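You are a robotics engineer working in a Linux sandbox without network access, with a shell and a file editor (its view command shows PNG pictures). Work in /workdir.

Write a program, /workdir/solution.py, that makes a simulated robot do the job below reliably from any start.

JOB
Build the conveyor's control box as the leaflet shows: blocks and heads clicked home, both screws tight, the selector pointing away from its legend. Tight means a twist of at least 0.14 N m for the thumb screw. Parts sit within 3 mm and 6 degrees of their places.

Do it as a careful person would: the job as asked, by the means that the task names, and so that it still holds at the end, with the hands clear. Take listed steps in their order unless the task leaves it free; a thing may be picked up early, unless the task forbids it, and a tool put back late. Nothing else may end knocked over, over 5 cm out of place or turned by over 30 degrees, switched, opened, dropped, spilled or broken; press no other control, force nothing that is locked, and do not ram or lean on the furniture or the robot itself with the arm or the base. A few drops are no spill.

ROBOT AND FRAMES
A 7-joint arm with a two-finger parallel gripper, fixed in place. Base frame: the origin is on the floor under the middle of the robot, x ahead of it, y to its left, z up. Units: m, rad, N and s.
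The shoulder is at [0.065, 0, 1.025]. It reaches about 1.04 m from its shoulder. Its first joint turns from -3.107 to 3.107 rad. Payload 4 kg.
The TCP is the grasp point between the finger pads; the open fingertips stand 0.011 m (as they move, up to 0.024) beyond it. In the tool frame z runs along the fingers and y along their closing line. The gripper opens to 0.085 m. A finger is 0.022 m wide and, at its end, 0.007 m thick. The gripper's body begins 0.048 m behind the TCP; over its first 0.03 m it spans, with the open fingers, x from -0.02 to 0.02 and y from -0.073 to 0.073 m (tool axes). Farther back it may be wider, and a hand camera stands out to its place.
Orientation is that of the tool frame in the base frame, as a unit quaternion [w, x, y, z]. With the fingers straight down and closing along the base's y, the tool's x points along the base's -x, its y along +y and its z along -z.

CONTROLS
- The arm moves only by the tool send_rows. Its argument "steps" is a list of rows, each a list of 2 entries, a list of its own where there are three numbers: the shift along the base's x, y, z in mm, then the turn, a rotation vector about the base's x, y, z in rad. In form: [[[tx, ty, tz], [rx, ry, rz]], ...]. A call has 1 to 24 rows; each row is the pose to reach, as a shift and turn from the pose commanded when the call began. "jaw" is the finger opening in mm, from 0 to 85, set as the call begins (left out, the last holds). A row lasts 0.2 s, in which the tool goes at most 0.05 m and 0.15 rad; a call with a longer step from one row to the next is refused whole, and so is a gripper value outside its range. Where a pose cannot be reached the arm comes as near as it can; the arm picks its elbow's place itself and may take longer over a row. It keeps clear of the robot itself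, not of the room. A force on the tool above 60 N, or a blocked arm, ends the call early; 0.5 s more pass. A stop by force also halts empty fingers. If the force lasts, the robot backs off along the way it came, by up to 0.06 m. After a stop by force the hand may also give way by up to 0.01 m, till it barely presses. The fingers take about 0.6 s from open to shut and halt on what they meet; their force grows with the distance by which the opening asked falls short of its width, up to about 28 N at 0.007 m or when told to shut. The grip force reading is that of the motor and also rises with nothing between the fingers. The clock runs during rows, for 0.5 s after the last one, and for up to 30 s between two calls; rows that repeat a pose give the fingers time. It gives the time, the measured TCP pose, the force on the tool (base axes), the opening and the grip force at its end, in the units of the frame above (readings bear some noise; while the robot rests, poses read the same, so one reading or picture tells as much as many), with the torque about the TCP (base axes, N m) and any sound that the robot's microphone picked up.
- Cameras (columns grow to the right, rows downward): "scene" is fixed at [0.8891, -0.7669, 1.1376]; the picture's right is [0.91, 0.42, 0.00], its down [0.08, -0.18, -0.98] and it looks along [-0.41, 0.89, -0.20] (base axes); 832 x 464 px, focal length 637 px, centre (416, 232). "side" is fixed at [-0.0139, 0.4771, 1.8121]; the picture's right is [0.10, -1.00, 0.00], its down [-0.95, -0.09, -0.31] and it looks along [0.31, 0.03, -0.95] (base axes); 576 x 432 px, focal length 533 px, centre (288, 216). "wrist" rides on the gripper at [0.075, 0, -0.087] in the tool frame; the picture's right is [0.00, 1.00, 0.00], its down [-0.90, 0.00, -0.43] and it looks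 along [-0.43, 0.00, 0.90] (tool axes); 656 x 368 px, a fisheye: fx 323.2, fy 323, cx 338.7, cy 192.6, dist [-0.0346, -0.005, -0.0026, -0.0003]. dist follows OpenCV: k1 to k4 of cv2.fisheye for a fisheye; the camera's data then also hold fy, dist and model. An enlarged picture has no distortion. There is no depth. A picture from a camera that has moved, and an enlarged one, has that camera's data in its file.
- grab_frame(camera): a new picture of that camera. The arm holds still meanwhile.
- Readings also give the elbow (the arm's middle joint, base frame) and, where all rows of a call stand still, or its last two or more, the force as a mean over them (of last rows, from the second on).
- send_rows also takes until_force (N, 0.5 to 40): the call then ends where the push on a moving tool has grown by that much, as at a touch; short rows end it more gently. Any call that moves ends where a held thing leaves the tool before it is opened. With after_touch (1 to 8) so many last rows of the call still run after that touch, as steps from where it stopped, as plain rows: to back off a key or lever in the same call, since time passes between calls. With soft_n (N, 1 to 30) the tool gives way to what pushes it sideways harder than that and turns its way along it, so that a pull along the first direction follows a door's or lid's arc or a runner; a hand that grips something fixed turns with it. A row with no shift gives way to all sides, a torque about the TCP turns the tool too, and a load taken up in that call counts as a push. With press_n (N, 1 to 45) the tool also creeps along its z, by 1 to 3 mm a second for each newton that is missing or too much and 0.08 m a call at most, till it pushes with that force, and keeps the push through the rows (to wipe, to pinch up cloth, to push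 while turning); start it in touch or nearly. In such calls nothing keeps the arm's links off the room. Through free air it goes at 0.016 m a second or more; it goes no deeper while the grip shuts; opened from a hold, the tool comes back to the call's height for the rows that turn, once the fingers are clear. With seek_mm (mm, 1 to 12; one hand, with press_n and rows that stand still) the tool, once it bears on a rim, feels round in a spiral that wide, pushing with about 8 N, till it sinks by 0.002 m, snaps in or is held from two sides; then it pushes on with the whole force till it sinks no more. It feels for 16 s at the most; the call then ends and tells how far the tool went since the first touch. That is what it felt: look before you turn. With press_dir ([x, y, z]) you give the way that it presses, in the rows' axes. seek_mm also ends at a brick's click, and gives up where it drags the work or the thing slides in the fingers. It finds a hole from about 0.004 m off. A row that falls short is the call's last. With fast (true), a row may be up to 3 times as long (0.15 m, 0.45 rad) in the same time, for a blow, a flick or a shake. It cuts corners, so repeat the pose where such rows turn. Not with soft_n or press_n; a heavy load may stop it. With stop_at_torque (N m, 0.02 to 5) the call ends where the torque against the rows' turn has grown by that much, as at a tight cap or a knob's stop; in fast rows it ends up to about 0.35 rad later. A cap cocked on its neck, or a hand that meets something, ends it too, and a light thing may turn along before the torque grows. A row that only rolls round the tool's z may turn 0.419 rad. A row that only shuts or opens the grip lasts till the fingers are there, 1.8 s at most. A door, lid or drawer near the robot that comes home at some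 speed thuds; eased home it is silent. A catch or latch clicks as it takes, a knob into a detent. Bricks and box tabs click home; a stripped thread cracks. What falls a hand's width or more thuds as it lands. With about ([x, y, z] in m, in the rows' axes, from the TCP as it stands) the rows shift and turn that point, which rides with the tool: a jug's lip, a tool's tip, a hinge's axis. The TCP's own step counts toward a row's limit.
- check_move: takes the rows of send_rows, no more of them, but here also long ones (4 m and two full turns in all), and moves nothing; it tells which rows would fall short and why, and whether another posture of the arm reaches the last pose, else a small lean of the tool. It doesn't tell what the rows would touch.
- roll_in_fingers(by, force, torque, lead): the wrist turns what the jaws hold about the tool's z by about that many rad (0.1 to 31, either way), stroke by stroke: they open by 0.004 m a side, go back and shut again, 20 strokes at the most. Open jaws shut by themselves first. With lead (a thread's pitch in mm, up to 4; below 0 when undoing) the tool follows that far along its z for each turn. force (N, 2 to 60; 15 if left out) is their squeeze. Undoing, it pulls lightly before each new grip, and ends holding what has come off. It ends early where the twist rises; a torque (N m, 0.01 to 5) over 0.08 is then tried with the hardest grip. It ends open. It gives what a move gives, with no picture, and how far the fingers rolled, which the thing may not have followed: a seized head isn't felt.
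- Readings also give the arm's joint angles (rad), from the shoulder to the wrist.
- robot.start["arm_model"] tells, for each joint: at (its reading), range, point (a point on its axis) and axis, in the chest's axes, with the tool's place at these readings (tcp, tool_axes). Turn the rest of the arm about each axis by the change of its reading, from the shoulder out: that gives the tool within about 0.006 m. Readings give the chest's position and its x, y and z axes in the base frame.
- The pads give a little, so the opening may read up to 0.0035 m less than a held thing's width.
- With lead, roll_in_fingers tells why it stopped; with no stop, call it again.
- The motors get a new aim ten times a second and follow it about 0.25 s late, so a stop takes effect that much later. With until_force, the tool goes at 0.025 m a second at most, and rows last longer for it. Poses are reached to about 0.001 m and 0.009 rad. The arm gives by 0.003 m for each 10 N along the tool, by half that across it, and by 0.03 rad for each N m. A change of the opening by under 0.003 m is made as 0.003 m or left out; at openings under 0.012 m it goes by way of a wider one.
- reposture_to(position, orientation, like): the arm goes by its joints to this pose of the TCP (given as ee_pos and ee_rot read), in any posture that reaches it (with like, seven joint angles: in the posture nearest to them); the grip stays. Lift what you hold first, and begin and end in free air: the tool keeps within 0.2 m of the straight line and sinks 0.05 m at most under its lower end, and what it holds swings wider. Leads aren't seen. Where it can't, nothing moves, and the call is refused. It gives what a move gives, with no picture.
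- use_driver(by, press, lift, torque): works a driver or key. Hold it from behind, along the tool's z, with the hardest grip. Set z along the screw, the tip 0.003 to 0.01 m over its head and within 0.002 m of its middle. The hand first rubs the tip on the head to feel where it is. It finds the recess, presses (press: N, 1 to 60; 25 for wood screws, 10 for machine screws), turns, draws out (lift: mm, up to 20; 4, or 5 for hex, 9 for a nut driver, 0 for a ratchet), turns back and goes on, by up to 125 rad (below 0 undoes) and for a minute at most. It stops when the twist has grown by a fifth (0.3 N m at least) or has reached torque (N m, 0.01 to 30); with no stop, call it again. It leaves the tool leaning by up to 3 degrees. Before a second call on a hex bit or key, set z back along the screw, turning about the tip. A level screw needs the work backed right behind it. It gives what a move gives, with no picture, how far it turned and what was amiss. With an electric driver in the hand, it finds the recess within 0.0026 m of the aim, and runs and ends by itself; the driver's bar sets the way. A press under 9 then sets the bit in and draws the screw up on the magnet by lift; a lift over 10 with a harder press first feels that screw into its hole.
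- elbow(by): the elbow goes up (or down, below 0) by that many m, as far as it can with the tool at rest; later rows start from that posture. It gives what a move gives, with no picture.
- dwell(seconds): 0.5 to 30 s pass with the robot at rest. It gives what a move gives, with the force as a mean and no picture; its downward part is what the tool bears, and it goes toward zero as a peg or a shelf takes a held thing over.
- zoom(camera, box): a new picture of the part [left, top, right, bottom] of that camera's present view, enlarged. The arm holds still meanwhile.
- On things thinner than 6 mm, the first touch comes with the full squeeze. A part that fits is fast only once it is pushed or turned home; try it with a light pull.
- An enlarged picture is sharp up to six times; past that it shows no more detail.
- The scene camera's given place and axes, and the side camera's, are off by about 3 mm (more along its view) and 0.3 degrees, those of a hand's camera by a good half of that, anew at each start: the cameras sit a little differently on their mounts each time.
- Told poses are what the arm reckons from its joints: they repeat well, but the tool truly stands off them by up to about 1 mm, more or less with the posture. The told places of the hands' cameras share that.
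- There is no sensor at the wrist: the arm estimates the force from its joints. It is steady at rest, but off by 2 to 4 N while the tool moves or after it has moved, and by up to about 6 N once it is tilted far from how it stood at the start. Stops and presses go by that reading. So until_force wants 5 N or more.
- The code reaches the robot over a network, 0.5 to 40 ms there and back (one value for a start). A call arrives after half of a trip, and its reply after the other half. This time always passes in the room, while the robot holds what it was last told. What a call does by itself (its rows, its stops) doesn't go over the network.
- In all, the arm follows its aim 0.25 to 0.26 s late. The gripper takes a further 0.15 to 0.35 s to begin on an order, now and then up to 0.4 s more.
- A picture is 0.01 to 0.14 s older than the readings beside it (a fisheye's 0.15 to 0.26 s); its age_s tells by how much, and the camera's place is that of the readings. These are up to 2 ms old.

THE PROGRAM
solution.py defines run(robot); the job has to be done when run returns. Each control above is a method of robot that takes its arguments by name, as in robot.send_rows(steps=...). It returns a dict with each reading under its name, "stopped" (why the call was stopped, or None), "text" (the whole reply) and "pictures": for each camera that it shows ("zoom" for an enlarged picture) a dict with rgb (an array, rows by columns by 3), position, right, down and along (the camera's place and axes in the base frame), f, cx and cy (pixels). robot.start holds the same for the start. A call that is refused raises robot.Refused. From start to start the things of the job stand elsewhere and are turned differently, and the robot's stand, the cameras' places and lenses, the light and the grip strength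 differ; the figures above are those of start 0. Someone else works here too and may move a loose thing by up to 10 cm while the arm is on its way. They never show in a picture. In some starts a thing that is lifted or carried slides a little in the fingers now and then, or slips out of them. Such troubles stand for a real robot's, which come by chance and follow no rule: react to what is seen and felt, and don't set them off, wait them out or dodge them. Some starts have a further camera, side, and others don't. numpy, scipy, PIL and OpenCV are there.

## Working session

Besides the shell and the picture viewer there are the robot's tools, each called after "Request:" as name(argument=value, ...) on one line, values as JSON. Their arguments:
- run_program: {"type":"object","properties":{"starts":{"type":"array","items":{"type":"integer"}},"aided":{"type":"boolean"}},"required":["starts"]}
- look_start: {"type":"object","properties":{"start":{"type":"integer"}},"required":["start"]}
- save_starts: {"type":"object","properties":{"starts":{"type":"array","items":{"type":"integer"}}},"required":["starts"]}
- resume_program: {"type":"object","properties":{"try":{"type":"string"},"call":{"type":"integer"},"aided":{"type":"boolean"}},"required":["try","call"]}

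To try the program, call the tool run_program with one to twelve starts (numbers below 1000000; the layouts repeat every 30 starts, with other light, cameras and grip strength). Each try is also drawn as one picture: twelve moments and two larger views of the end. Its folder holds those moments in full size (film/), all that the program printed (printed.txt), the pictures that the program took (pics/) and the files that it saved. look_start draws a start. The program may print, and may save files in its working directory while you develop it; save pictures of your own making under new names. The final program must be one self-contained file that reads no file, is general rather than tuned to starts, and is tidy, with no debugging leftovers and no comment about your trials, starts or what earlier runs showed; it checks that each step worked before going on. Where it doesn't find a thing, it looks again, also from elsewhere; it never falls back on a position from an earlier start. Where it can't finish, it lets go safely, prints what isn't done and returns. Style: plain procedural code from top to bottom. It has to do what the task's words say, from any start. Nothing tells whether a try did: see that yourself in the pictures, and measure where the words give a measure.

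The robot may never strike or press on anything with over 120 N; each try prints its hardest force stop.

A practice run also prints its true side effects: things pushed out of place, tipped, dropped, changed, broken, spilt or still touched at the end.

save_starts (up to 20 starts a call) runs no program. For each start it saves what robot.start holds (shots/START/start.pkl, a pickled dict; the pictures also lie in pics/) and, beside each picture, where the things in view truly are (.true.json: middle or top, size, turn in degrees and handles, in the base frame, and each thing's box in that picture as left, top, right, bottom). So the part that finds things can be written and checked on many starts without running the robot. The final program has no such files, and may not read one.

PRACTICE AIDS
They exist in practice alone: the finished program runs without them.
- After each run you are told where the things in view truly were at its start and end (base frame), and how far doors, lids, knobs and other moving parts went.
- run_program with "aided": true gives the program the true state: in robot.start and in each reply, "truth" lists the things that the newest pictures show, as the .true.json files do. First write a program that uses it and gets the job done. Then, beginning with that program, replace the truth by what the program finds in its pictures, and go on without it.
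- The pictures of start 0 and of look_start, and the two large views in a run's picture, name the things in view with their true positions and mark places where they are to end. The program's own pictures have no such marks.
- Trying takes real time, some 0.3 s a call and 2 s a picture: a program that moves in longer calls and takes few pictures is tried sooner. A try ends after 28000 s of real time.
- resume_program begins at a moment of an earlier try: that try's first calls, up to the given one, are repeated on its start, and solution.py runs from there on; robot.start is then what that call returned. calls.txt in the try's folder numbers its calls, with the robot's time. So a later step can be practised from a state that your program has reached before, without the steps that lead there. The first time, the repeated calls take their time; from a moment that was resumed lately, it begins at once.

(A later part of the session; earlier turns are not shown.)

```bash
cd /workdir && cat src/35_find.py dev/rec.py dev/rect.py dev/t_base.py dev/t_survey.py
```

```text
# ---------------------------------------------------------------- finding things by their colours

# How much a pixel's label (column) speaks for a solid of some colour (row) in front of it.
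EVIDENCE = np.array([
    # grey dark green  red  blue yellow wood metal  mat known blind
    [1.0, 0.4, -0.3, -0.6, -0.4, -0.6, -0.3, 0, -0.8, -0.1, 0],
    [0.6, 1.2, -0.3, -0.6, -0.3, -0.6, -0.3, 0, -0.6, -0.1, 0],
    [0.1, 0.1, 1.3, -0.6, -0.6, -0.3, -0.6, 0, -1.0, -0.1, 0],
    [0.1, 0.1, -0.6, 1.3, -0.6, -0.6, 0.0, 0, -1.0, -0.1, 0],
    [0.1, 0.1, -0.6, -0.6, 1.3, -0.6, -0.6, 0, -1.0, -0.1, 0],
    [0.0, 0.0, 0.0, -0.6, -0.6, 1.3, 0.0, 0, -1.0, -0.1, 0],
    [-0.2, 0.3, -0.3, 0.0, -0.6, 0.2, 1.0, 0, -1.0, -0.1, 0],
    [0.8, 0.6, 0.0, 0.0, 0.0, 0.0, 0.0, 0, -0.1, -0.1, 0]], np.float32)
DICE = np.random.default_rng(0)


def colour_labels(rgb):
    """Each pixel's colour class, judged against the mat's colour so that the light cancels."""
    mat = teal(rgb)
    if mat.mean() > 0.1 or 'mat colour' not in state:
        state['mat colour'] = np.median(rgb[mat], 0)
    level = np.log((cv2.GaussianBlur(np.float32(rgb), (0, 0), 0.7) + 8) / (state['mat colour'] + 8))
    red, blue = level[..., 0] - level[..., 1], level[..., 2] - level[..., 1]
    hue = np.degrees(np.arctan2(blue, red - 0.33))
    vivid = np.hypot(red - 0.33, blue) > 0.17
    return np.select(
        [blue > 0.17, vivid & (np.abs(hue) < 17), vivid & (hue < 0) & (hue > -70),
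         (blue < -0.2) & (hue > -105), (blue < -0.14) & (hue <= -105),
         level.mean(2) < -1.0, red > 0.17],
        [BLUE, RED, WOOD, YELLOW, GREEN, DARK, GREY], MAT).astype(np.uint8)


def silhouette(chart, solids, T, swell):
    mask = np.zeros(chart['labels'].shape, np.uint8)
    for solid in solids:
        corners = solid['middle'] + (solid['corners'] - solid['middle']) * (1 + swell / solid['half'])
        pixels = np.clip(project(chart, carry(T, corners)), -9000, 9000)
        cv2.fillConvexPoly(mask, cv2.convexHull(np.int32(pixels * 4)), 1, shift=2)
    return mask > 0


def chart_of(view):
    """A view as colour labels on a plain pinhole picture, with the hand and the room blanked."""
    fisheye = view['dist'] is not None
    size, focal = ((800, 440), view['focal']) if fisheye else ((328, 328), view['focal'] / 2)
    chart = dict(camera=view['camera'], focal=focal, centre=np.array(size) / 2 - 0.5, dist=None)
    grid = np.stack(np.meshgrid(np.arange(size[0]), np.arange(size[1])), -1)
    local = np.dstack([(grid - chart['centre']) / focal, np.ones(size[::-1])])
    if fisheye:
        pixels = project(view, carry(view['camera'], local))
        labels = sample(colour_labels(view['rgb']), pixels, cv2.INTER_NEAREST, BLIND)
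    else:
        chart['centre'] = (view['centre'] - 0.5) / 2
        labels = colour_labels(cv2.resize(view['rgb'], size, interpolation=cv2.INTER_AREA))
    chart['labels'] = labels
    table, half = state['table']
    mat = box(MAT, around(half[0] / MM - 5), around(half[1] / MM - 5), (-1, 0))
    labels[~silhouette(chart, [mat], table, 0) & ~np.isin(labels, (GREEN, RED, YELLOW))] = BLIND
    labels[silhouette(chart, hand_solids(view['gap']), view['tool'], 2 * MM)] = BLIND
    labels[[0, -1]], labels[:, [0, -1]] = BLIND, BLIND
    return chart


def explain(charts, kind, T):
    """Marks the pixels that a thing accounts for as known."""
    solids = SHAPES[kind]['solids']
    for chart in charts:
        labels = chart['labels']
        for colour in {solid['colour'] for solid in solids}:
            own = [colour, DARK] + ([] if colour == WOOD else [GREY])
            mask = silhouette(chart, [s for s in solids if s['colour'] == colour], T,
                              2 * MM + 0.025 * SHAPES[kind]['radius'])
            labels[mask & (np.isin(labels, own) | (kind == 'leaflet') & (labels < MAT))] = KNOWN


def scores(kind, turns, places, charts):
    """For many poses of a shape, the area in the charts that speaks for each, in square mm."""
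    points, areas, colours = SHAPES[kind]['skin']
    points, areas = np.float32(points.T), np.float32(areas.T / MM ** 2)
    total = 0
    for chart in charts:
        eye, axes, labels = chart['camera'][:3, 3], chart['camera'][:3, :3], chart['labels']
        sight = unit(np.einsum('nij,ni->nj', turns, eye - places) - SHAPES[kind]['middle'])
        local = np.float32(axes.T @ turns) @ points + np.float32((places - eye) @ axes)[..., None]
        depth = np.maximum(local[:, 2], np.float32(0.01))
        u, v = (np.clip(local[:, i] / depth * np.float32(chart['focal'][i])
                        + np.float32(chart['centre'][i] + 0.5), 0, labels.shape[1 - i] - 1
                        ).astype(np.int32) for i in (0, 1))
        shown = np.maximum(np.float32(sight) @ areas, 0)
        nearness = ((eye[2] - state['z']) / (eye[2] - places[:, 2] - turns[:, 2] @ SHAPES[kind]['middle'])) ** 2
        total = total + (shown * EVIDENCE[colours, labels[v, u]]).sum(1) * nearness
    return total / len(charts)


def lowered(kind, turns, middles, lifts):
    """Origins of a shape at these turns, over these places, with its lowest point at these heights."""
    model = SHAPES[kind]
    places = middles - turns @ model['middle']
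    places[:, 2] = state['z'] + lifts - (turns[:, 2] @ model['corners'].T).min(1)
    return places


def evolve(kind, turns, middles, lifts, charts, loose):
    """Breeds the best pose from first guesses; only loose ones may tilt and leave the table."""
    radius = SHAPES[kind]['radius']
    for scale in np.r_[np.geomspace(1, 0.07, 14 if loose else 8), 0]:
        places = lowered(kind, turns, middles, lifts)
        values = scores(kind, turns, places, charts) * (1 - lifts / 1.5)
        best = np.argsort(-values)[:20]
        if scale == 0:
            return pose(turns[best[0]], places[best[0]]), values[best[0]]
        pick = np.tile(best, 12 if loose else 6)
        noise = DICE.normal(size=(len(pick), 6)) * scale * DICE.uniform(0.3, 1, (len(pick), 1))
        noise[:20] = 0
        spin = noise[:, 3:] * (0.35 * loose, 0.35 * loose, 0.35)
        spin[-20:, 2] += DICE.integers(1, 4, 20) * np.pi / 2
        turns = Rotation.from_rotvec(spin).as_matrix() @ turns[pick]
        middles = middles[pick] + noise[:, :3] * 0.2 * radius
        lifts = np.maximum(lifts[pick] + noise[:, 2] * 0.2 * radius * loose, 0)


def search(kind, chart, pixel, charts, loose):
    """The pose that best explains the blob at a pixel as a thing of this kind, and its score."""
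    model, results, count = SHAPES[kind], [], 400
    eye, sight = chart['camera'][:3, 3], ray(chart, pixel)
    trials = [(rest, False) for rest in model['rests']]
    for rest, free in trials + [(rest, True) for rest, _ in trials if loose]:
        tilts = DICE.normal(size=(count, 3)) * (0.25 * free, 0.25 * free, 0)
        turns = (Rotation.from_rotvec(tilts).as_matrix()
                 @ Rotation.from_rotvec(np.outer(DICE.uniform(0, 7, count), Z)).as_matrix() @ rest)
        lifts = DICE.uniform(size=count) ** 3 * 0.07 * free
        heights = lowered(kind, turns, np.zeros((count, 3)), lifts)[:, 2] + turns[:, 2] @ model['middle']
        middles = eye + np.outer((heights - eye[2]) / sight[2], sight)
        middles += DICE.normal(size=(count, 3)) * 0.3 * model['radius']
        T, value = evolve(kind, turns, middles, lifts, charts, free)
        results.append((value * (0.94 if free else 1), len(results), T))
    value, _, T = max(results)
    return T, value


def blobs(chart):
    """The unexplained patches of a chart: area in square mm, colour, middle pixel and mask."""
    labels = np.where(chart['labels'] == DARK, GREY, chart['labels'])
    for colour in (GREY, GREEN, RED, BLUE, YELLOW, WOOD):
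        mask = cv2.morphologyEx(np.uint8(labels == colour), cv2.MORPH_OPEN, np.ones((3, 3), np.uint8))
        _, index, boxes, middles = cv2.connectedComponentsWithStats(mask)
        for i in np.flatnonzero(boxes[1:, 4] > 20) + 1:
            spot, eye = at_height(chart, middles[i], state['z']), chart['camera'][:3, 3]
            slant = ray(chart, middles[i]) @ chart['camera'][:3, 2]
            area = boxes[i, 4] * (length(spot - eye) / chart['focal'][0] / MM) ** 2 * slant ** 3
            if area > 70:
                yield area, colour, middles[i], (index, i)


def charts_showing(charts, point, most):
    def worth(chart):
        u, v = np.int32(np.clip(project(chart, point + CUBE * 0.012), 0,
                                np.array(chart['labels'].shape[::-1]) - 1)).T
        return (chart['labels'][v, u] != BLIND).mean() / length(chart['camera'][:3, 3] - point)
    return sorted((chart for chart in charts if worth(chart) > 0), key=worth)[::-1][:most]


def is_large(kind):
    return SHAPES[kind]['radius'] > 0.06


def recognise(views, known, kinds, loose=False):
    """Finds things of the given kinds among what the known things leave unexplained."""
    charts, found = [chart_of(view) for view in views], []
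    for thing in known:
        explain(charts, thing['kind'], thing['T'])
    for _ in range(80):
        patches = [(blob, chart) for chart in charts for blob in blobs(chart)]
        if not patches:
            break
        (area, colour, pixel, (index, i)), chart = max(patches, key=lambda patch: patch[0][0])
        spot = at_height(chart, pixel, state['z'] + 0.015)
        taken = [thing['kind'] for thing in known + found]
        results = [(0, '', None)]
        for kind in kinds:
            if colour in SHAPES[kind]['colours'] and is_large(kind) == (area > 3500) and not (
                    is_large(kind) and kind in taken):
                near = charts_showing(charts, spot, 6 if is_large(kind) else 4) or [chart]
                T, value = search(kind, chart, pixel, near, loose and not is_large(kind))
                results.append((value, kind, T))
        value, kind, T = max(results, key=lambda result: result[0])
        if 'debug' in state: state['debug'](area, colour, spot, results)
        if value > max(80, 0.15 * area):
            found.append(dict(kind=kind, T=T, score=value))
            explain(charts, kind, T)
        if (chart['labels'][index == i] < MAT).mean() > 0.7:
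            chart['labels'][index == i] = KNOWN
    state['charts']=charts
    return found
exec(open('dev/rect.py').read())
import pickle,time
sys.path.insert(0,'dev')
NAMES={'control box base':'base','control box cover':'cover','green legend plate':'green plate','white legend plate':'white plate','yellow legend plate':'yellow plate','green contact block':'green block','red contact block':'red block','lamp block':'lamp block','terminal block':'terminal block','thumb screw':'screw','green button head':'button head','selector head':'selector head','red mushroom head':'mushroom head'}
def truth(s):
    T={}
    for c in ['scene','wrist','side']:
        for t in json.load(open(f'shots/{s%30}/pics/000_{c}.true.json'))['things']: T[(t['name'],tuple(t['centre']))]=t
    return [dict(t,kind=NAMES.get(t['name'],t['name'])) for t in T.values()]
PAL=np.array([(200,200,200),(40,40,40),(0,200,0),(0,0,255),(255,80,0),(0,255,255),(60,140,220),(0,0,0),(110,110,60),(120,0,120),(0,0,60)],np.uint8)
def compare(s,found):
    tr=truth(s); bad=[]; errs=[]; used=set()
    for t in tr:
        d=[length(carry(f['T'],SHAPES[f['kind']]['middle'])-t['centre']) for f in found]; i=int(np.argmin(d)); f=found[i]
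        tilt=np.degrees(angle_between(Z,f['T'][:3,2])); yaw=np.degrees(np.arctan2(f['T'][1,0],f['T'][0,0])); n=SHAPES[f['kind']]['turns']
        dy=0 if n==0 else (yaw-t['yaw']+180/n)%(360/n)-180/n
        if d[i]<0.012: used.add(i)
        if f['kind']!=t['kind'] or d[i]>0.008 or abs(dy)>15 or abs(tilt-t['tilt'])>25: bad.append('%s->%s d%.0f dy%.0f tilt %.0f/%d'%(t['kind'],f['kind'],d[i]*1000,dy,tilt,t['tilt']))
        else: errs.append(d[i]*1000)
    extra=['%s %s %.0f'%(f['kind'],f['T'][:2,3].round(2),f['score']) for i,f in enumerate(found) if i not in used]
    print(s,'err %.1f max %.1f'%(np.mean(errs),max(errs)),'BAD',bad,'EXTRA',extra)
if __name__=='__main__':
  for s in map(int,sys.argv[2:]):
    vs=pickle.load(open(f'runs/{sys.argv[1]}_start{s}/survey.pkl','rb'))
    state['table']=find_table(vs); t=time.time()
    if len(sys.argv)==3: state['debug']=lambda area,colour,spot,results: print(int(area),colour,spot[:2].round(3),[(k,int(v)) for v,k,_ in sorted(results,key=lambda r:-r[0])[:3]])
    found=recognise(vs,[],list(SHAPES)); print('%.1f s'%(time.time()-t),end=' ')
    compare(s,found)
    if len(sys.argv)==3:
        cv2.imwrite('pics/a.png',vcat([hcat([PAL[chart_of(vs[i])['labels']],PAL[state['charts'][i]['labels']]]) for i in (2,4)]))
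import json,sys
def loadsrc():
    import glob
    return ''.join(open(f).read() for f in sorted(glob.glob('/workdir/src/*.py')))
exec(loadsrc())
np.set_printoptions(precision=3,suppress=True,linewidth=200)
state['z']=0.74
def loadview(run,n,kind='zoom'):
    c=json.load(open(f'/workdir/runs/{run}/pics/{n:03d}_{kind}.json')); c['rgb']=cv2.imread(f'/workdir/runs/{run}/pics/{n:03d}_{kind}.png')[:,:,::-1].copy()
    return view_of(c)
def rect(view,o,ex,ey,xr,yr,s=4,grid=10,gamma=1.0):
    xs=np.arange(xr[0],xr[1],1/s); ys=np.arange(yr[1],yr[0],-1/s)
    P=np.array(o)+xs[None,:,None]*MM*np.array(ex)+ys[:,None,None]*MM*np.array(ey)
    im=sample(view['rgb'],project(view,P))[:,:,::-1]
    im=(255*(im/255.)**gamma).astype(np.uint8).copy()
    ov=im.copy()
    for x in range(int(np.ceil(xr[0]/grid))*grid,int(xr[1]),grid):
        u=int((x-xr[0])*s); cv2.line(ov,(u,0),(u,im.shape[0]),(0,255,255),1)
    for y in range(int(np.ceil(yr[0]/grid))*grid,int(yr[1]),grid):
        v=int((yr[1]-y)*s); cv2.line(ov,(0,v),(im.shape[1],v),(0,255,255),1)
    im=cv2.addWeighted(im,0.75,ov,0.25,0)
    for x in range(int(np.ceil(xr[0]/grid))*grid,int(xr[1]),grid*2): cv2.putText(im,str(x),(int((x-xr[0])*s),10),0,0.35,(0,255,255),1)
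    for y in range(int(np.ceil(yr[0]/grid))*grid,int(yr[1]),grid): cv2.putText(im,str(y),(0,int((yr[1]-y)*s)),0,0.35,(0,255,255),1)
    return im
def hcat(ims):
    H=max(i.shape[0] for i in ims); return np.hstack([np.pad(i,((0,H-i.shape[0]),(0,2),(0,0))) for i in ims])
def vcat(ims):
    W=max(i.shape[1] for i in ims); return np.vstack([np.pad(i,((0,2),(0,W-i.shape[1]),(0,0))) for i in ims])
NOM=pose(np.array([[0,1,0],[-0.9026,0,-0.4305],[-0.4305,0,0.9026]]).T,[0.075,0,-0.088])
def hview(run,n,err=np.eye(4),g=0.085,kind='zoom'):
    v=loadview(run,n,kind); v.update(camera=v['told']@err,tool=v['told']@inverse(NOM),gap=g); return v
def overlay(view,items,s=1,crop=None,col=(0,255,255)):
    im=cv2.resize(view['rgb'][:,:,::-1],None,fx=s,fy=s,interpolation=cv2.INTER_CUBIC).copy(); U=[]
    for kind,T in items:
        P,_=visible_edges(kind,T,view,())
        if not len(P): continue
        uv=(project(view,P)+0.5)*s-0.5; U.append(uv)
        for u,v in uv: cv2.circle(im,(int(round(u*8)),int(round(v*8))),6,col,-1,cv2.LINE_AA,3)
    if crop and U:
        U=np.vstack(U); lo=np.maximum(U.min(0)-crop,0).astype(int); hi=(U.max(0)+crop).astype(int); im=im[lo[1]:hi[1],lo[0]:hi[0]]
    return im
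def Ttab(x,y,yaw,z=0.74): return pose(turn(Z*np.radians(yaw)),[x,y,z])
def desc(T): return '%s yaw %.2f tilt %.1f'%((T[:3,3]*1000).round(2),np.degrees(np.arctan2(T[1,0],T[0,0])),np.degrees(angle_between(Z,T[:3,2])))
import pickle
def desc(T): return '%s yaw %.2f tilt %.1f'%((T[:3,3]*1000).round(2),np.degrees(np.arctan2(T[1,0],T[0,0])),np.degrees(angle_between(Z,T[:3,2])))
def Ttab(x,y,yaw,z=0.74): return pose(turn(Z*np.radians(yaw)),[x,y,z])
LOG=open('log.txt','w')
def log(*a): print(*a,file=LOG,flush=True)
def say(tag,r):
    keep=[l for l in r['text'].split('\n') if not l.startswith(('chest','elbow','joint','ee_rot','clock','mean force'))]
    log(tag,'|',' / '.join(keep))
STILL=[[0,0,0],[0,0,0]]
B=np.array([[0.7528787834132281, -0.658159197120653, 0, 0.23870647179206], [0.6581591860850464, 0.7528787227148263, 0, 0.45679195134303635], [0,0,1, 0.74], [0.0, 0.0, 0.0, 1.0]])
def best(Ts): return min(Ts,key=lambda G:abs(roll_of(G)))
def release(width):
    r=call('send_rows',steps=[STILL]*2)
    r=follow([shifted(tool(),Z*r['ft_force'][2]*0.42*MM)],rest=1); say('ease',r)
    r=call('send_rows',steps=[STILL]*3,jaw=width); say('open',r)
    follow(paced(straight(tool(),shifted(tool(),Z*0.06)),0.02),rest=1)

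def setup(robot):
    np.set_printoptions(precision=4,suppress=True,linewidth=200)
    state.update(robot=robot, reading=robot.start, z=0.74, mount_error=np.eye(4))
    pic=call('grab_frame',camera='wrist')['pictures']['wrist']
    state['lens']=view_of(pic)
    state['mount']=inverse(tool())@state['lens']['told']
    state['mount_error']=np.array([[0.9999973113993564, -0.001597267546929754, 0.00168105039813045, -0.0016585444462614608], [0.0015968705262907406, 0.9999986968006942, 0.00023748986271536466, 0.00039529292690719954], [-0.001681427542237205, -0.00023480480436598015, 0.9999985588330239, -0.0006435089975277519], [0.0, 0.0, 0.0, 1.0]])
def go(T,z=0.92,**o):
    follow(paced(sweep(tool(),shifted(tool(),Z*max(0,z-tool()[2,3])))),**o)
    follow(paced(sweep(tool(),shifted(T,Z*max(0,z-T[2,3])))))
    follow(paced(sweep(tool(),T)),rest=1)
def settle(T):
    for _ in range(3):
        if length(tool()[:3,3]-T[:3,3])<0.15*MM and length(turn_of(tool()[:3,:3].T@T[:3,:3]))<0.003: break
        follow([T],rest=1)
def look(kind,T,specs,dist=0.18,give=LYING,reach=2*MM):
    P=carry(T,SHAPES[kind]['middle']); vs=[]
    for roll,lean in specs:
        side=turn(Z*(bearing(P)+roll+np.pi))@Y
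        x=np.cross(side,-Z)
        go(aimed(P+dist*(Z*np.cos(lean)+x*np.sin(lean)),P,side),z=0.88); follow([tool()],rest=1)
        vs.append(close_up(carry(T,SHAPES[kind]['corners'])))
    T,q=fit(kind,T,vs,give,reach); log('look',kind,desc(T),round(q,2))
    return T
def grasp_pose(T,p,yaw=0):
    c=[T@pose(turn(Z*(yaw+k*np.pi))@DOWN,p) for k in (0,1)]
    return c
def pick(kind,T,G,width,extra=12):
    go(shifted(G,Z*0.05),jaw=width+extra); settle(shifted(G,Z*0.05))
    r=follow(paced(straight(tool(),G),0.02),rest=1); settle(G)
    r=call('send_rows',steps=[[[0,0,0],[0,0,0]]]*3,jaw=0); say('grip',r)
    H=inverse(tool())@T
    r=follow(paced(straight(tool(),shifted(tool(),Z*0.08)),0.02),rest=2); say('lift',r)
    v=close_up(carry(tool()@H,SHAPES[kind]['corners']))
    T2,q=fit(kind,tool()@H,[v],np.array([.002,.0002,.002,.003,.05,.003]),1.5*MM,axes=tool()[:3,:3])
    H2=inverse(tool())@T2; D=H2@inverse(H)
    log('in hand',(H2-H)[:3,3]*1000,np.degrees(turn_of(D[:3,:3])),round(q,2))
    return H
import pickle
def run(robot):
    state.update(robot=robot, reading=robot.start, z=0.74, mount_error=np.eye(4))
    starts=[view_of(p) for p in robot.start['pictures'].values()]
    state['mount']=inverse(tool())@view_of(robot.start['pictures']['wrist'])['told']
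    table,half=find_table(starts[:2])
    print('table',table[:3,3].round(3),np.degrees(np.arctan2(table[1,0],table[0,0])).round(1),half)
    views=[]
    for i,y in enumerate(np.linspace(-1,1,7)*(half[1]-0.13)):
        target=carry(table,[0.24-half[0],y,0]); eye=target+Z*0.40
        while not reachable(aimed(eye,target,table[:3,0])): eye=eye-outward(eye)*0.01
        T=aimed(eye,target,table[:3,0])
        if i==0:
            follow(paced(straight(tool(),shifted(tool(),Z*max(0,1.06-tool()[2,3])))))
            reposture(T)
        r=follow(paced(sweep(tool(),T)),rest=1)
        print(r['stopped'],r['joint angles'],posture(T).round(2),round(roll_of(T),2),((tool()-T)[:3,3]*1000).round(1))
        views.append(glance())
    table,half=find_table(views)
    print('table',table[:3,3].round(3),np.degrees(np.arctan2(table[1,0],table[0,0])).round(1),half)
    pickle.dump(views,open('survey.pkl','wb'))
```

```bash
cd /workdir && python3 dev/rec.py 007 1 3 9 23 26; ls runs; ls shots/0 shots/0/pics; cat shots/0/pics/000_scene.true.json | head -c 1500
```

```text
21.9 s 1 err 2.3 max 3.7 BAD ['green block->green block d2 dy4 tilt 90/0', 'red block->red block d2 dy-2 tilt 90/0', 'red block->red block d4 dy0 tilt 90/0', 'terminal block->terminal block d5 dy1 tilt 90/0'] EXTRA ['leaflet [0.75 0.2 ] 74836', 'drilled rack [ 0.49 -0.17] 10250', 'slotted rack [0.61 0.44] 12843', 'lamp block [0.88 0.4 ] 391', 'mushroom head [ 0.37 -0.24] 1685', 'screw [0.87 0.39] 108', 'white plate [ 0.5  -0.07] 103']
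19.8 s 3 err 1.4 max 3.4 BAD ['green plate->green plate d13 dy1 tilt 0/36', 'red block->mushroom head d11 dy0 tilt 82/0', 'red block->red block d5 dy6 tilt 90/0', 'terminal block->terminal block d4 dy-0 tilt 90/0', 'selector head->selector head d1 dy173 tilt 0/0'] EXTRA ['leaflet [0.52 0.62] 76930', 'drilled rack [0.57 0.19] 12287', 'slotted rack [0.24 0.74] 11020', 'lamp block [0.75 0.56] 274', 'mushroom head [0.55 0.51] 1941', 'green plate [0.24 0.69] 1165', 'lamp block [0.5  0.88] 217', 'screw [0.73 0.53] 84']
21.9 s 9 err 1.7 max 2.6 BAD ['green block->green block d3 dy-1 tilt 90/0', 'red block->red block d3 dy-4 tilt 90/0', 'red block->red block d4 dy-0 tilt 90/0'] EXTRA ['leaflet [0.47 0.61] 76470', 'drilled rack [0.49 0.2 ] 11615', 'slotted rack [0.16 0.71] 12625', 'lamp block [0.7  0.56] 293', 'lamp block [0.42 0.84] 290', 'mushroom head [0.51 0.25] 1086', 'screw [0.68 0.52] 111', 'screw [0.38 0.82] 86', 'lamp block [0.58 0.15] 104']
15.5 s 23 err 4.1 max 7.2 BAD ['yellow plate->yellow plate d15 dy12 tilt 0/26', 'red block->red block d4 dy1 tilt 90/0', 'red block->red block d7 dy1 tilt 90/0'] EXTRA ['leaflet [0.74 0.04] 78533', 'drilled rack [ 0.48 -0.27] 11604', 'slotted rack [0.65 0.34] 10998', 'mushroom head [ 0.4  -0.18] 1582', 'lamp block [0.86 0.24] 419', 'yellow plate [0.67 0.27] 1015', 'screw [0.82 0.25] 149', 'mushroom head [ 0.57 -0.78] 348']
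42.0 s 26 err 2.9 max 4.6 BAD ['green block->green block d3 dy1 tilt 90/0', 'red block->mushroom head d16 dy0 tilt 82/0', 'screw->screw d6 dy0 tilt 0/180', 'selector head->selector head d4 dy-165 tilt 0/0'] EXTRA ['leaflet [0.54 0.65] 78889', 'drilled rack [0.61 0.23] 10187', 'slotted rack [0.24 0.73] 12866', 'mushroom head [0.38 0.41] 1833', 'mushroom head [0.23 0.55] 792', 'lamp block [0.66 0.14] 89']
003_start0
004_start0
005_start0
006_start0
007_start1
007_start18
007_start23
007_start26
007_start3
007_start9
008_start0
009_start0
010_start0
011_start0
012_start0
013_start0
014_start0
015_start0
016_start0
shots/0:
pics
start.pkl

shots/0/pics:
000_scene.json
000_scene.png
000_scene.true.json
000_side.json
000_side.png
000_side.true.json
000_wrist.json
000_wrist.png
000_wrist.true.json
{"time_s": 0.0, "things": [{"name": "control box base", "centre": [0.239, 0.456, 0.771], "size": [0.28, 0.084, 0.062], "yaw": 41.0, "tilt": 0, "foot_top_z": [0.74, 0.802], "box": [314, 249, 444, 289]}, {"name": "control box cover", "centre": [0.657, 0.274, 0.769], "size": [0.242, 0.06, 0.058], "yaw": -45.0, "tilt": 0, "foot_top_z": [0.74, 0.798], "box": [496, 283, 595, 356]}, {"name": "green legend plate", "centre": [0.244, 0.599, 0.745], "size": [0.04, 0.047, 0.004], "yaw": 100.0, "tilt": 5, "foot_top_z": [0.74, 0.75], "box": [397, 259, 417, 266]}, {"name": "white legend plate", "centre": [0.193, 0.83, 0.742], "size": [0.04, 0.047, 0.004], "yaw": 47.0, "tilt": 0, "foot_top_z": [0.74, 0.744], "box": [418, 240, 437, 246]}, {"name": "yellow legend plate", "centre": [0.088, 0.726, 0.742], "size": [0.04, 0.047, 0.004], "yaw": 143.0, "tilt": 0, "foot_top_z": [0.74, 0.744], "box": [366, 244, 387, 250]}, {"name": "green contact block", "centre": [0.171, 0.615, 0.756], "size": [0.012, 0.036,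 0.033], "yaw": -136.0, "tilt": 0, "foot_top_z": [0.74, 0.773], "box": [381, 247, 389, 262]}, {"name": "lamp block", "centre": [0.405, 0.385, 0.756], "size": [0.012, 0.036, 0.033], "yaw": -6.0, "tilt": 0, "foot_top_z": [0.74, 0.773], "box": [428, 281, 441, 299]}, {"name": "green contact block", "centre": [0.42, 0.548, 0.756], "size": [0.012, 0.036, 0.033], "yaw": -117.0, "tilt": 0, "foot_top_z": [0.74, 0.773], "box": [462, 263, 477, 280]}, {"name": "green contact block", "centre": [0.417, 0.289, 0
```

View /workdir/start0/pics/000_scene.png

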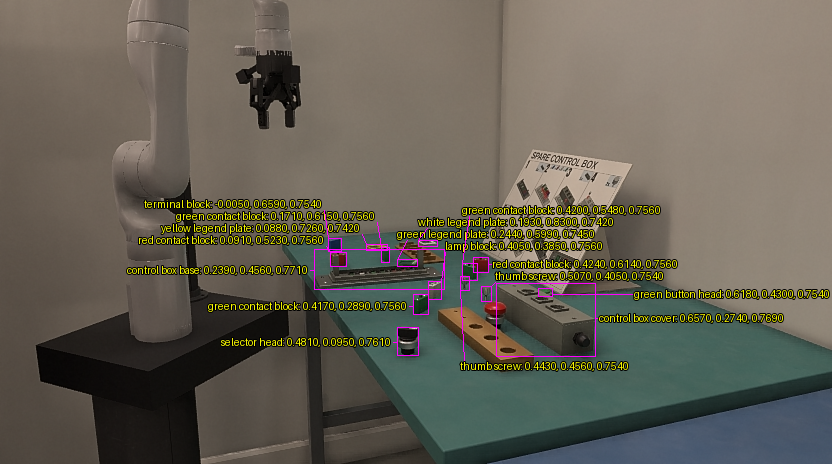

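View /workdir/start0/pics/000_side.png

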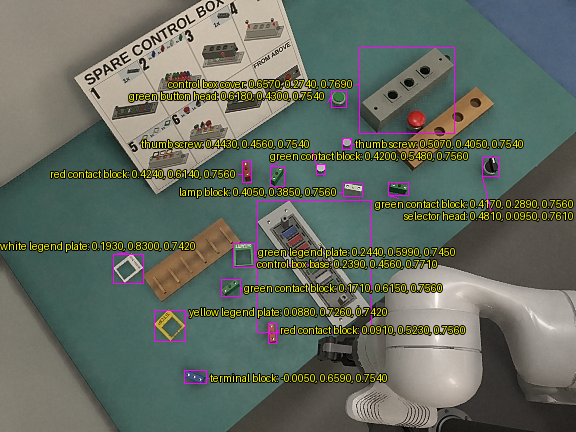

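```bash
cd /workdir && cat dev/t_p2.py; sed -n 1,14p runs/016_start0/log.txt | cut -c1-420; ls runs/016_start0; head -5 runs/016_start0/calls.txt | cut -c1-200; tail -3 runs/016_start0/calls.txt | cut -c1-200; grep -h "stopped\|Stopped" runs/01*/log.txt | cut -c1-160 | sort | uniq | head -12
```

```text
def run(robot):
    setup(robot)
    for kind,T,x in [('green block',Ttab(0.417,0.289,173),-59),('lamp block',Ttab(0.405,0.385,-6),-37),('green block',Ttab(0.42,0.548,-117),-11),('green block',Ttab(0.171,0.615,-136),11),('red block',Ttab(0.424,0.614,107),37),('red block',Ttab(0.091,0.523,-76),59),('terminal block',Ttab(-0.005,0.659,165),80)]:
        T=look(kind,T,[(0,0)],0.2)
        t=tip_depth(0.034)
        goal=B@pose(p=[x*MM,0,0.0125])
        H=pick(kind,T,best(grasp_pose(T,[0,0,0.013+t])),36)
        P=best([goal@pose(turn(Z*k*np.pi))@inverse(H) for k in (0,1)])
        go(shifted(P,Z*0.02)); settle(shifted(P,Z*0.012))
        r=follow([shifted(P,Z*z*MM) for z in (8,4,0,-3)],until_force=6); log('touch',(tool()-P)[:3,3]*1000)
        r=call('send_rows',steps=[STILL]*8,press_n=25); say('press',r); log((tool()-P)[:3,3]*1000)
        release(46)
    T=Ttab(0.657,0.274,-45)@pose(p=[-0.011,0,0])
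    T=look('cover',T,[(-1.5,0),(1.5,0)],0.28)
    H=pick('cover',T,best(grasp_pose(T,[0,0,0.045])),60,20)
    glance()
    P=B@pose(p=[0,0,0.0108])@inverse(H)
    go(shifted(P,Z*0.06),z=0.92); settle(shifted(P,Z*0.06)); glance()
    follow(paced(straight(tool(),shifted(P,Z*0.015)),0.01),until_force=6);settle(shifted(P,Z*0.015))
    r=follow([shifted(P,Z*z*MM) for z in (12,8,4,0,-3)],until_force=6); say('touch',r); log('touch',(tool()-P)[:3,3]*1000)
    r=call('send_rows',steps=[STILL]*8,press_n=15); say('press',r); log((tool()-P)[:3,3]*1000)
    release(75)
    C=look('cover',B@pose(p=[0,0,0.0108]),[(-1.5,0),(1.5,0)],0.28,give=FREE); log('cover in base',desc(inverse(B)@C))
    T=look('screw',Ttab(0.443,0.456,0),[(0,0)],0.2)
    G=tool_pose(T[:3,3]+Z*(0.0165+tip_depth(0.017)),0*Z,0)
    H=pick('screw',T,G,18)
    goal=carry(C,[-0.097,0,0.054])
    P=tool_pose(goal+Z*(0.0165+tip_depth(0.017)),0*Z,0)
    go(shifted(P,Z*0.02)); settle(shifted(P,Z*0.004))
    close_up(carry(tool()@H,SHAPES['screw']['corners']*1.5))
    r=follow([shifted(P,Z*z*MM) for z in (2,0,-2,-4,-6,-8,-10,-12)],until_force=6); say('touch',r); log('touch',(tool()-P)[:3,3]*1000)
    close_up(carry(tool()@H,SHAPES['screw']['corners']*1.5))
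    for i in range(5):
        r=call('roll_in_fingers',by=20,lead=0.8,torque=0.2); say('roll',r); log((tool()-P)[:3,3]*1000)
        close_up(carry(tool()@H,SHAPES['screw']['corners']*1.5))
    release(40)
    T=look('screw',pose(p=goal-Z*0.012),[(0,0),(2,0)],0.2,give=FREE,reach=4*MM); log('screw in cover',desc(inverse(C)@T))
[194.2 417.8 801.4] yaw 41.11 tilt 179.6 [([0.194, 0.418, 0.779], -139.0, 1, [0.763, 0.796])]
   0 [ 0.4  0.3 -1.5] [0.0, 0.2, -0.5] [] 
   1 [ 0.2  0.5 -3.3] [0.3, 0.1, 0.3] [] 
   2 [ 0.2  0.3 -4.1] [0.5, -0.2, 0.5] [] 
   3 [ 0.3  0.4 -6.4] [0.3, -0.6, 0.5] [] [([0.194, 0.418, 0.773], -139.0, 1, [0.756, 0.79])]
   4 [ 0.4  0.3 -7.5] [0.6, -0.8, 0.8] [] 
   5 [ 0.2  0.2 -7.7] [0.2, -1.9, 5.1] [] 
   6 [ 0.2  0.2 -7.8] [0.0, -2.6, 7.5] [] 
   7 [ 0.2  0.2 -7.8] [0.0, -3.1, 9.7] [] [([0.194, 0.418, 0.772], -139.0, 1, [0.755, 0.788])]
   8 [  0.1  -0.8 -10.9] [-0.3, -3.6, 8.2] [': snap'] 
   9 [  0.1  -0.8 -10.9] [-1.2, -4.9, 11.2] [] 
   10 [  0.1  -0.8 -10.9] [-1.6, -6.0, 15.3] [] 
   11 [  0.1  -0.8 -10.9] [-0.6, -6.0, 17.2] [] [([0.194, 0.417, 0.769], -139.0, 0, [0.752, 0.785])]
   12 [  0.1  -0.8 -10.9] [-2.2, -7.8, 22.0] [] 
calls.txt
film
film.png
log.txt
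pics
printed.txt
solution.py
1 0.1 s grab_frame
2 1.3 s send_rows
3 6.1 s send_rows
4 7.3 s send_rows
5 8.2 s send_rows
57 53.1 s send_rows
58 53.1 s grab_frame
59 53.1 s zoom
3 3 [-3.3 -0.7 -0.6] -1.21 [0.4, -0.3, -0.3] [-0.29, 0.27, 0.02] stopped in row 2: the torque grew by the amount asked; the commanded pose is now the measured o
roll | ee_pos: [0.1667, 0.3918, 0.8385] / ft_force: [0.1, -0.6, -1.2] / wrist_torque: [-0.01, 0.18, -0.02] / finger_gap: 0.0189 / grasp_force: 27.8 / fingers ro
roll | ee_pos: [0.1671, 0.3906, 0.8394] / ft_force: [-0.2, -0.4, -0.9] / wrist_torque: [0.05, 0.08, -0.02] / finger_gap: 0.0189 / grasp_force: 28.0 / fingers ro
roll | ee_pos: [0.1679, 0.3902, 0.8402] / ft_force: [-0.1, -0.2, -1.0] / wrist_torque: [-0.09, -0.02, -0.09] / finger_gap: 0.0189 / grasp_force: 27.5 / fingers 
roll | ee_pos: [0.169, 0.3895, 0.8402] / ft_force: [-0.7, -0.2, -1.8] / wrist_torque: [-0.01, 0.01, -0.07] / finger_gap: 0.0189 / grasp_force: 28.6 / fingers ro
stopped: the twist at the wrist rose to the torque asked for [([0.237, 0.457, 0.771], 41.0), ([0.163, 0.393, 0.807], 62.0)]
touch | ee_pos: [0.166, 0.394, 0.8385] / ft_force: [0.3, 0.9, -0.3] / wrist_torque: [-0.26, -0.01, 0.0] / finger_gap: 0.0189 / grasp_force: 27.7 / stopped in ro
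touch | ee_pos: [0.2388, 0.457, 0.8026] / ft_force: [1.4, 0.5, -4.2] / wrist_torque: [-0.15, 0.23, 0.02] / finger_gap: 0.0599 / grasp_force: 28.1 / stopped in r
```

```bash
cd /workdir && for d in 012 013 014; do echo "== $d"; sed -n '/^def run/,$p' runs/${d}_start0/solution.py | cut -c1-220; done; grep -h "^touch\|^press\|^grip\|^lift\|in hand" runs/010_start0/log.txt | cut -c1-330 | head -24; cat runs/010_start0/printed.txt | tail -5
```

```text
== 012
def run(robot):
    setup(robot)
    C=tool()
    r=call('send_rows',steps=[STILL]*3,jaw=28); log('open',r['wrist_torque'])
    tr(call('grab_frame',camera='side'))
    r=call('send_rows',steps=[[[0,0,0],[0,0,0.4*(i+1)]] for i in range(6)]+[[[0,0,0],[0,0,2.4]]]);log((tool()-C)[:3,3]*1000,r['joint angles'])
    follow([pose(tool()[:3,:3],C[:3,3])],rest=1)
    r=call('send_rows',steps=[STILL]*2,jaw=0); log('shut',r['wrist_torque'])
    for j in range(14):
        a=0.03 if j<8 else 0.1
        r=call('send_rows',steps=[[[0,0,0],[0,0,-a]]]*2)
        log(j,(tool()-C)[:3,3]*1000,round(roll_of(tool()),3),r['joint angles'][6],r['ft_force'],r['wrist_torque'],r['stopped'],r['text'].split('heard')[1:])
        if j%2: tr(call('grab_frame',camera='side'))
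    r=call('send_rows',steps=[STILL]*3,press_n=15)
    for j in range(6):
        r=call('send_rows',steps=[[[0,0,0],[0,0,-0.1]]]*2,press_n=15)
        log(j,(tool()-C)[:3,3]*1000,round(roll_of(tool()),3),r['joint angles'][6],r['ft_force'],r['wrist_torque'],r['stopped'],r['text'].split('heard')[1:])
        if j%2: tr(call('grab_frame',camera='side'))
    release(30)
== 013
def run(robot):
    setup(robot)
    C=tool()
    for k in range(8):
        r=call('send_rows',steps=[STILL]*2,jaw=28)
        follow(paced(sweep(tool(),tool_pose(C[:3,3],0*Z,1.5))),rest=1)
        settle(tool_pose(C[:3,3],0*Z,1.5))
        r=call('send_rows',steps=[STILL]*2,jaw=0); log('shut',r['wrist_torque'])
        for j in range(3):
            r=call('send_rows',steps=[[[0,0,-0.03*(i+1)],[0,0,-0.25*(i+1)]] for i in range(4)],stop_at_torque=0.45)
            log(k,j,(tool()-C)[:3,3]*1000,round(roll_of(tool()),2),r['ft_force'],r['wrist_torque'],r['stopped'],r['text'].split('heard')[1:],tr(call('grab_frame',camera='side')))
            if r['stopped']: break
        if r['stopped']:
            for i in range(3): log(call('dwell',seconds=2)['text'].replace('\n',' / ')[:330])
            break
    release(30)
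== 014
def run(robot):
    setup(robot)
    C=tool()
    for k,(dz,step,n) in enumerate([(0,0.25,3),(0,0.05,8),(0,0.4,4),(-3,0.2,4),(3,0.2,4),(0,0.2,4)]):
        r=call('send_rows',steps=[STILL]*2,jaw=28)
        G=tool_pose(C[:3,3]+Z*dz*MM,0*Z,0.7)
        follow(paced(sweep(tool(),G)),rest=1)
        settle(G)
        r=call('send_rows',steps=[STILL]*2,jaw=0); a=tq(3)
        r=call('send_rows',steps=[[[0,0,0],[0,0,-step*(i+1)]] for i in range(n)])
        b=tq()
        r=call('send_rows',steps=[STILL]*2,jaw=28)
        c=tq()
        log(k,a,b,c,round(b.mean()-c.mean(),3),tr(call('grab_frame',camera='side')))
    G=tool_pose(C[:3,3],0*Z,0.0); follow(paced(sweep(tool(),G)),rest=1); settle(G)
    r=call('roll_in_fingers',by=3,lead=0.8,torque=0.2,force=28); log(r['text'],tr(call('grab_frame',camera='side')))
    release(30)
grip | ee_pos: [0.4173, 0.29, 0.7768] / ft_force: [-0.1, -0.5, -0.4] / wrist_torque: [-0.07, 0.1, 0.01] / finger_gap: 0.0359 / grasp_force: 28.2
lift | ee_pos: [0.4172, 0.2893, 0.8565] / ft_force: [0.7, -0.2, -1.0] / wrist_torque: [-0.2, 0.2, -0.2] / finger_gap: 0.0359 / grasp_force: 27.9
in hand [-0.4146 -0.1186  1.1035] [-0.0118 -0.1405  0.0002] 0.51
touch [-0.0205  0.6019  5.1085]
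press | ee_pos: [0.1947, 0.4186, 0.7937] / ft_force: [-1.8, -7.3, 25.6] / wrist_torque: [-0.3, 0.19, -0.19] / finger_gap: 0.0359 / grasp_force: 28.0
grip | ee_pos: [0.4052, 0.3853, 0.7773] / ft_force: [0.2, -0.3, -0.9] / wrist_torque: [-0.02, 0.1, -0.17] / finger_gap: 0.0359 / grasp_force: 27.8
lift | ee_pos: [0.4051, 0.3857, 0.8568] / ft_force: [-0.4, -0.6, -1.7] / wrist_torque: [0.15, 0.09, -0.03] / finger_gap: 0.0359 / grasp_force: 28.3
in hand [-1.311  -0.137   0.6684] [-0.0078  0.3426 -0.0021] 0.61
touch [0.1828 0.2664 3.2106]
press | ee_pos: [0.2115, 0.4318, 0.789] / ft_force: [-3.7, -8.8, 24.4] / wrist_torque: [-0.4, 0.0, -0.07] / finger_gap: 0.0359 / grasp_force: 27.5 / heard: snap
grip | ee_pos: [0.4203, 0.5495, 0.7764] / ft_force: [-0.4, 1.0, -0.6] / wrist_torque: [-0.31, -0.02, -0.07] / finger_gap: 0.0359 / grasp_force: 27.8
lift | ee_pos: [0.4199, 0.5494, 0.857] / ft_force: [0.0, 0.3, -1.0] / wrist_torque: [-0.15, 0.0, -0.06] / finger_gap: 0.0359 / grasp_force: 28.3
in hand [-1.038  -0.1428  0.476 ] [-0.0115 -0.1228 -0.0017] 0.78
touch [0.219  0.2309 0.7096]
press | ee_pos: [0.2316, 0.4502, 0.7886] / ft_force: [-1.9, -7.5, 23.7] / wrist_torque: [-0.27, 0.27, -0.06] / finger_gap: 0.0359 / grasp_force: 27.4 / heard: snap
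grip | ee_pos: [0.1708, 0.6147, 0.7761] / ft_force: [1.1, -1.1, -1.8] / wrist_torque: [0.05, 0.24, -0.21] / finger_gap: 0.0359 / grasp_force: 27.9
lift | ee_pos: [0.1708, 0.6154, 0.8557] / ft_force: [0.4, 0.3, -0.7] / wrist_torque: [-0.25, 0.13, -0.17] / finger_gap: 0.0359 / grasp_force: 27.7
in hand [-1.5535 -0.143   0.8578] [-0.0102  0.2695 -0.0006] 0.68
touch [ 0.0704  0.1653 -2.6891]
press | ee_pos: [0.2468, 0.4637, 0.7821] / ft_force: [-2.0, -6.5, 25.0] / wrist_torque: [-0.45, 0.27, 0.12] / finger_gap: 0.0 / grasp_force: 17.3
grip | ee_pos: [0.4242, 0.6149, 0.7765] / ft_force: [1.4, -0.5, -1.1] / wrist_torque: [0.04, 0.18, -0.03] / finger_gap: 0.0359 / grasp_force: 27.4
lift | ee_pos: [0.4239, 0.6147, 0.8564] / ft_force: [1.0, 0.2, -0.6] / wrist_torque: [-0.03, 0.23, -0.1] / finger_gap: 0.0359 / grasp_force: 27.5
in hand [-0.8452  0.121  -0.1583] [0.0083 0.1959 0.0001] 0.82
touch [0.7982 0.0367 0.5127]
```

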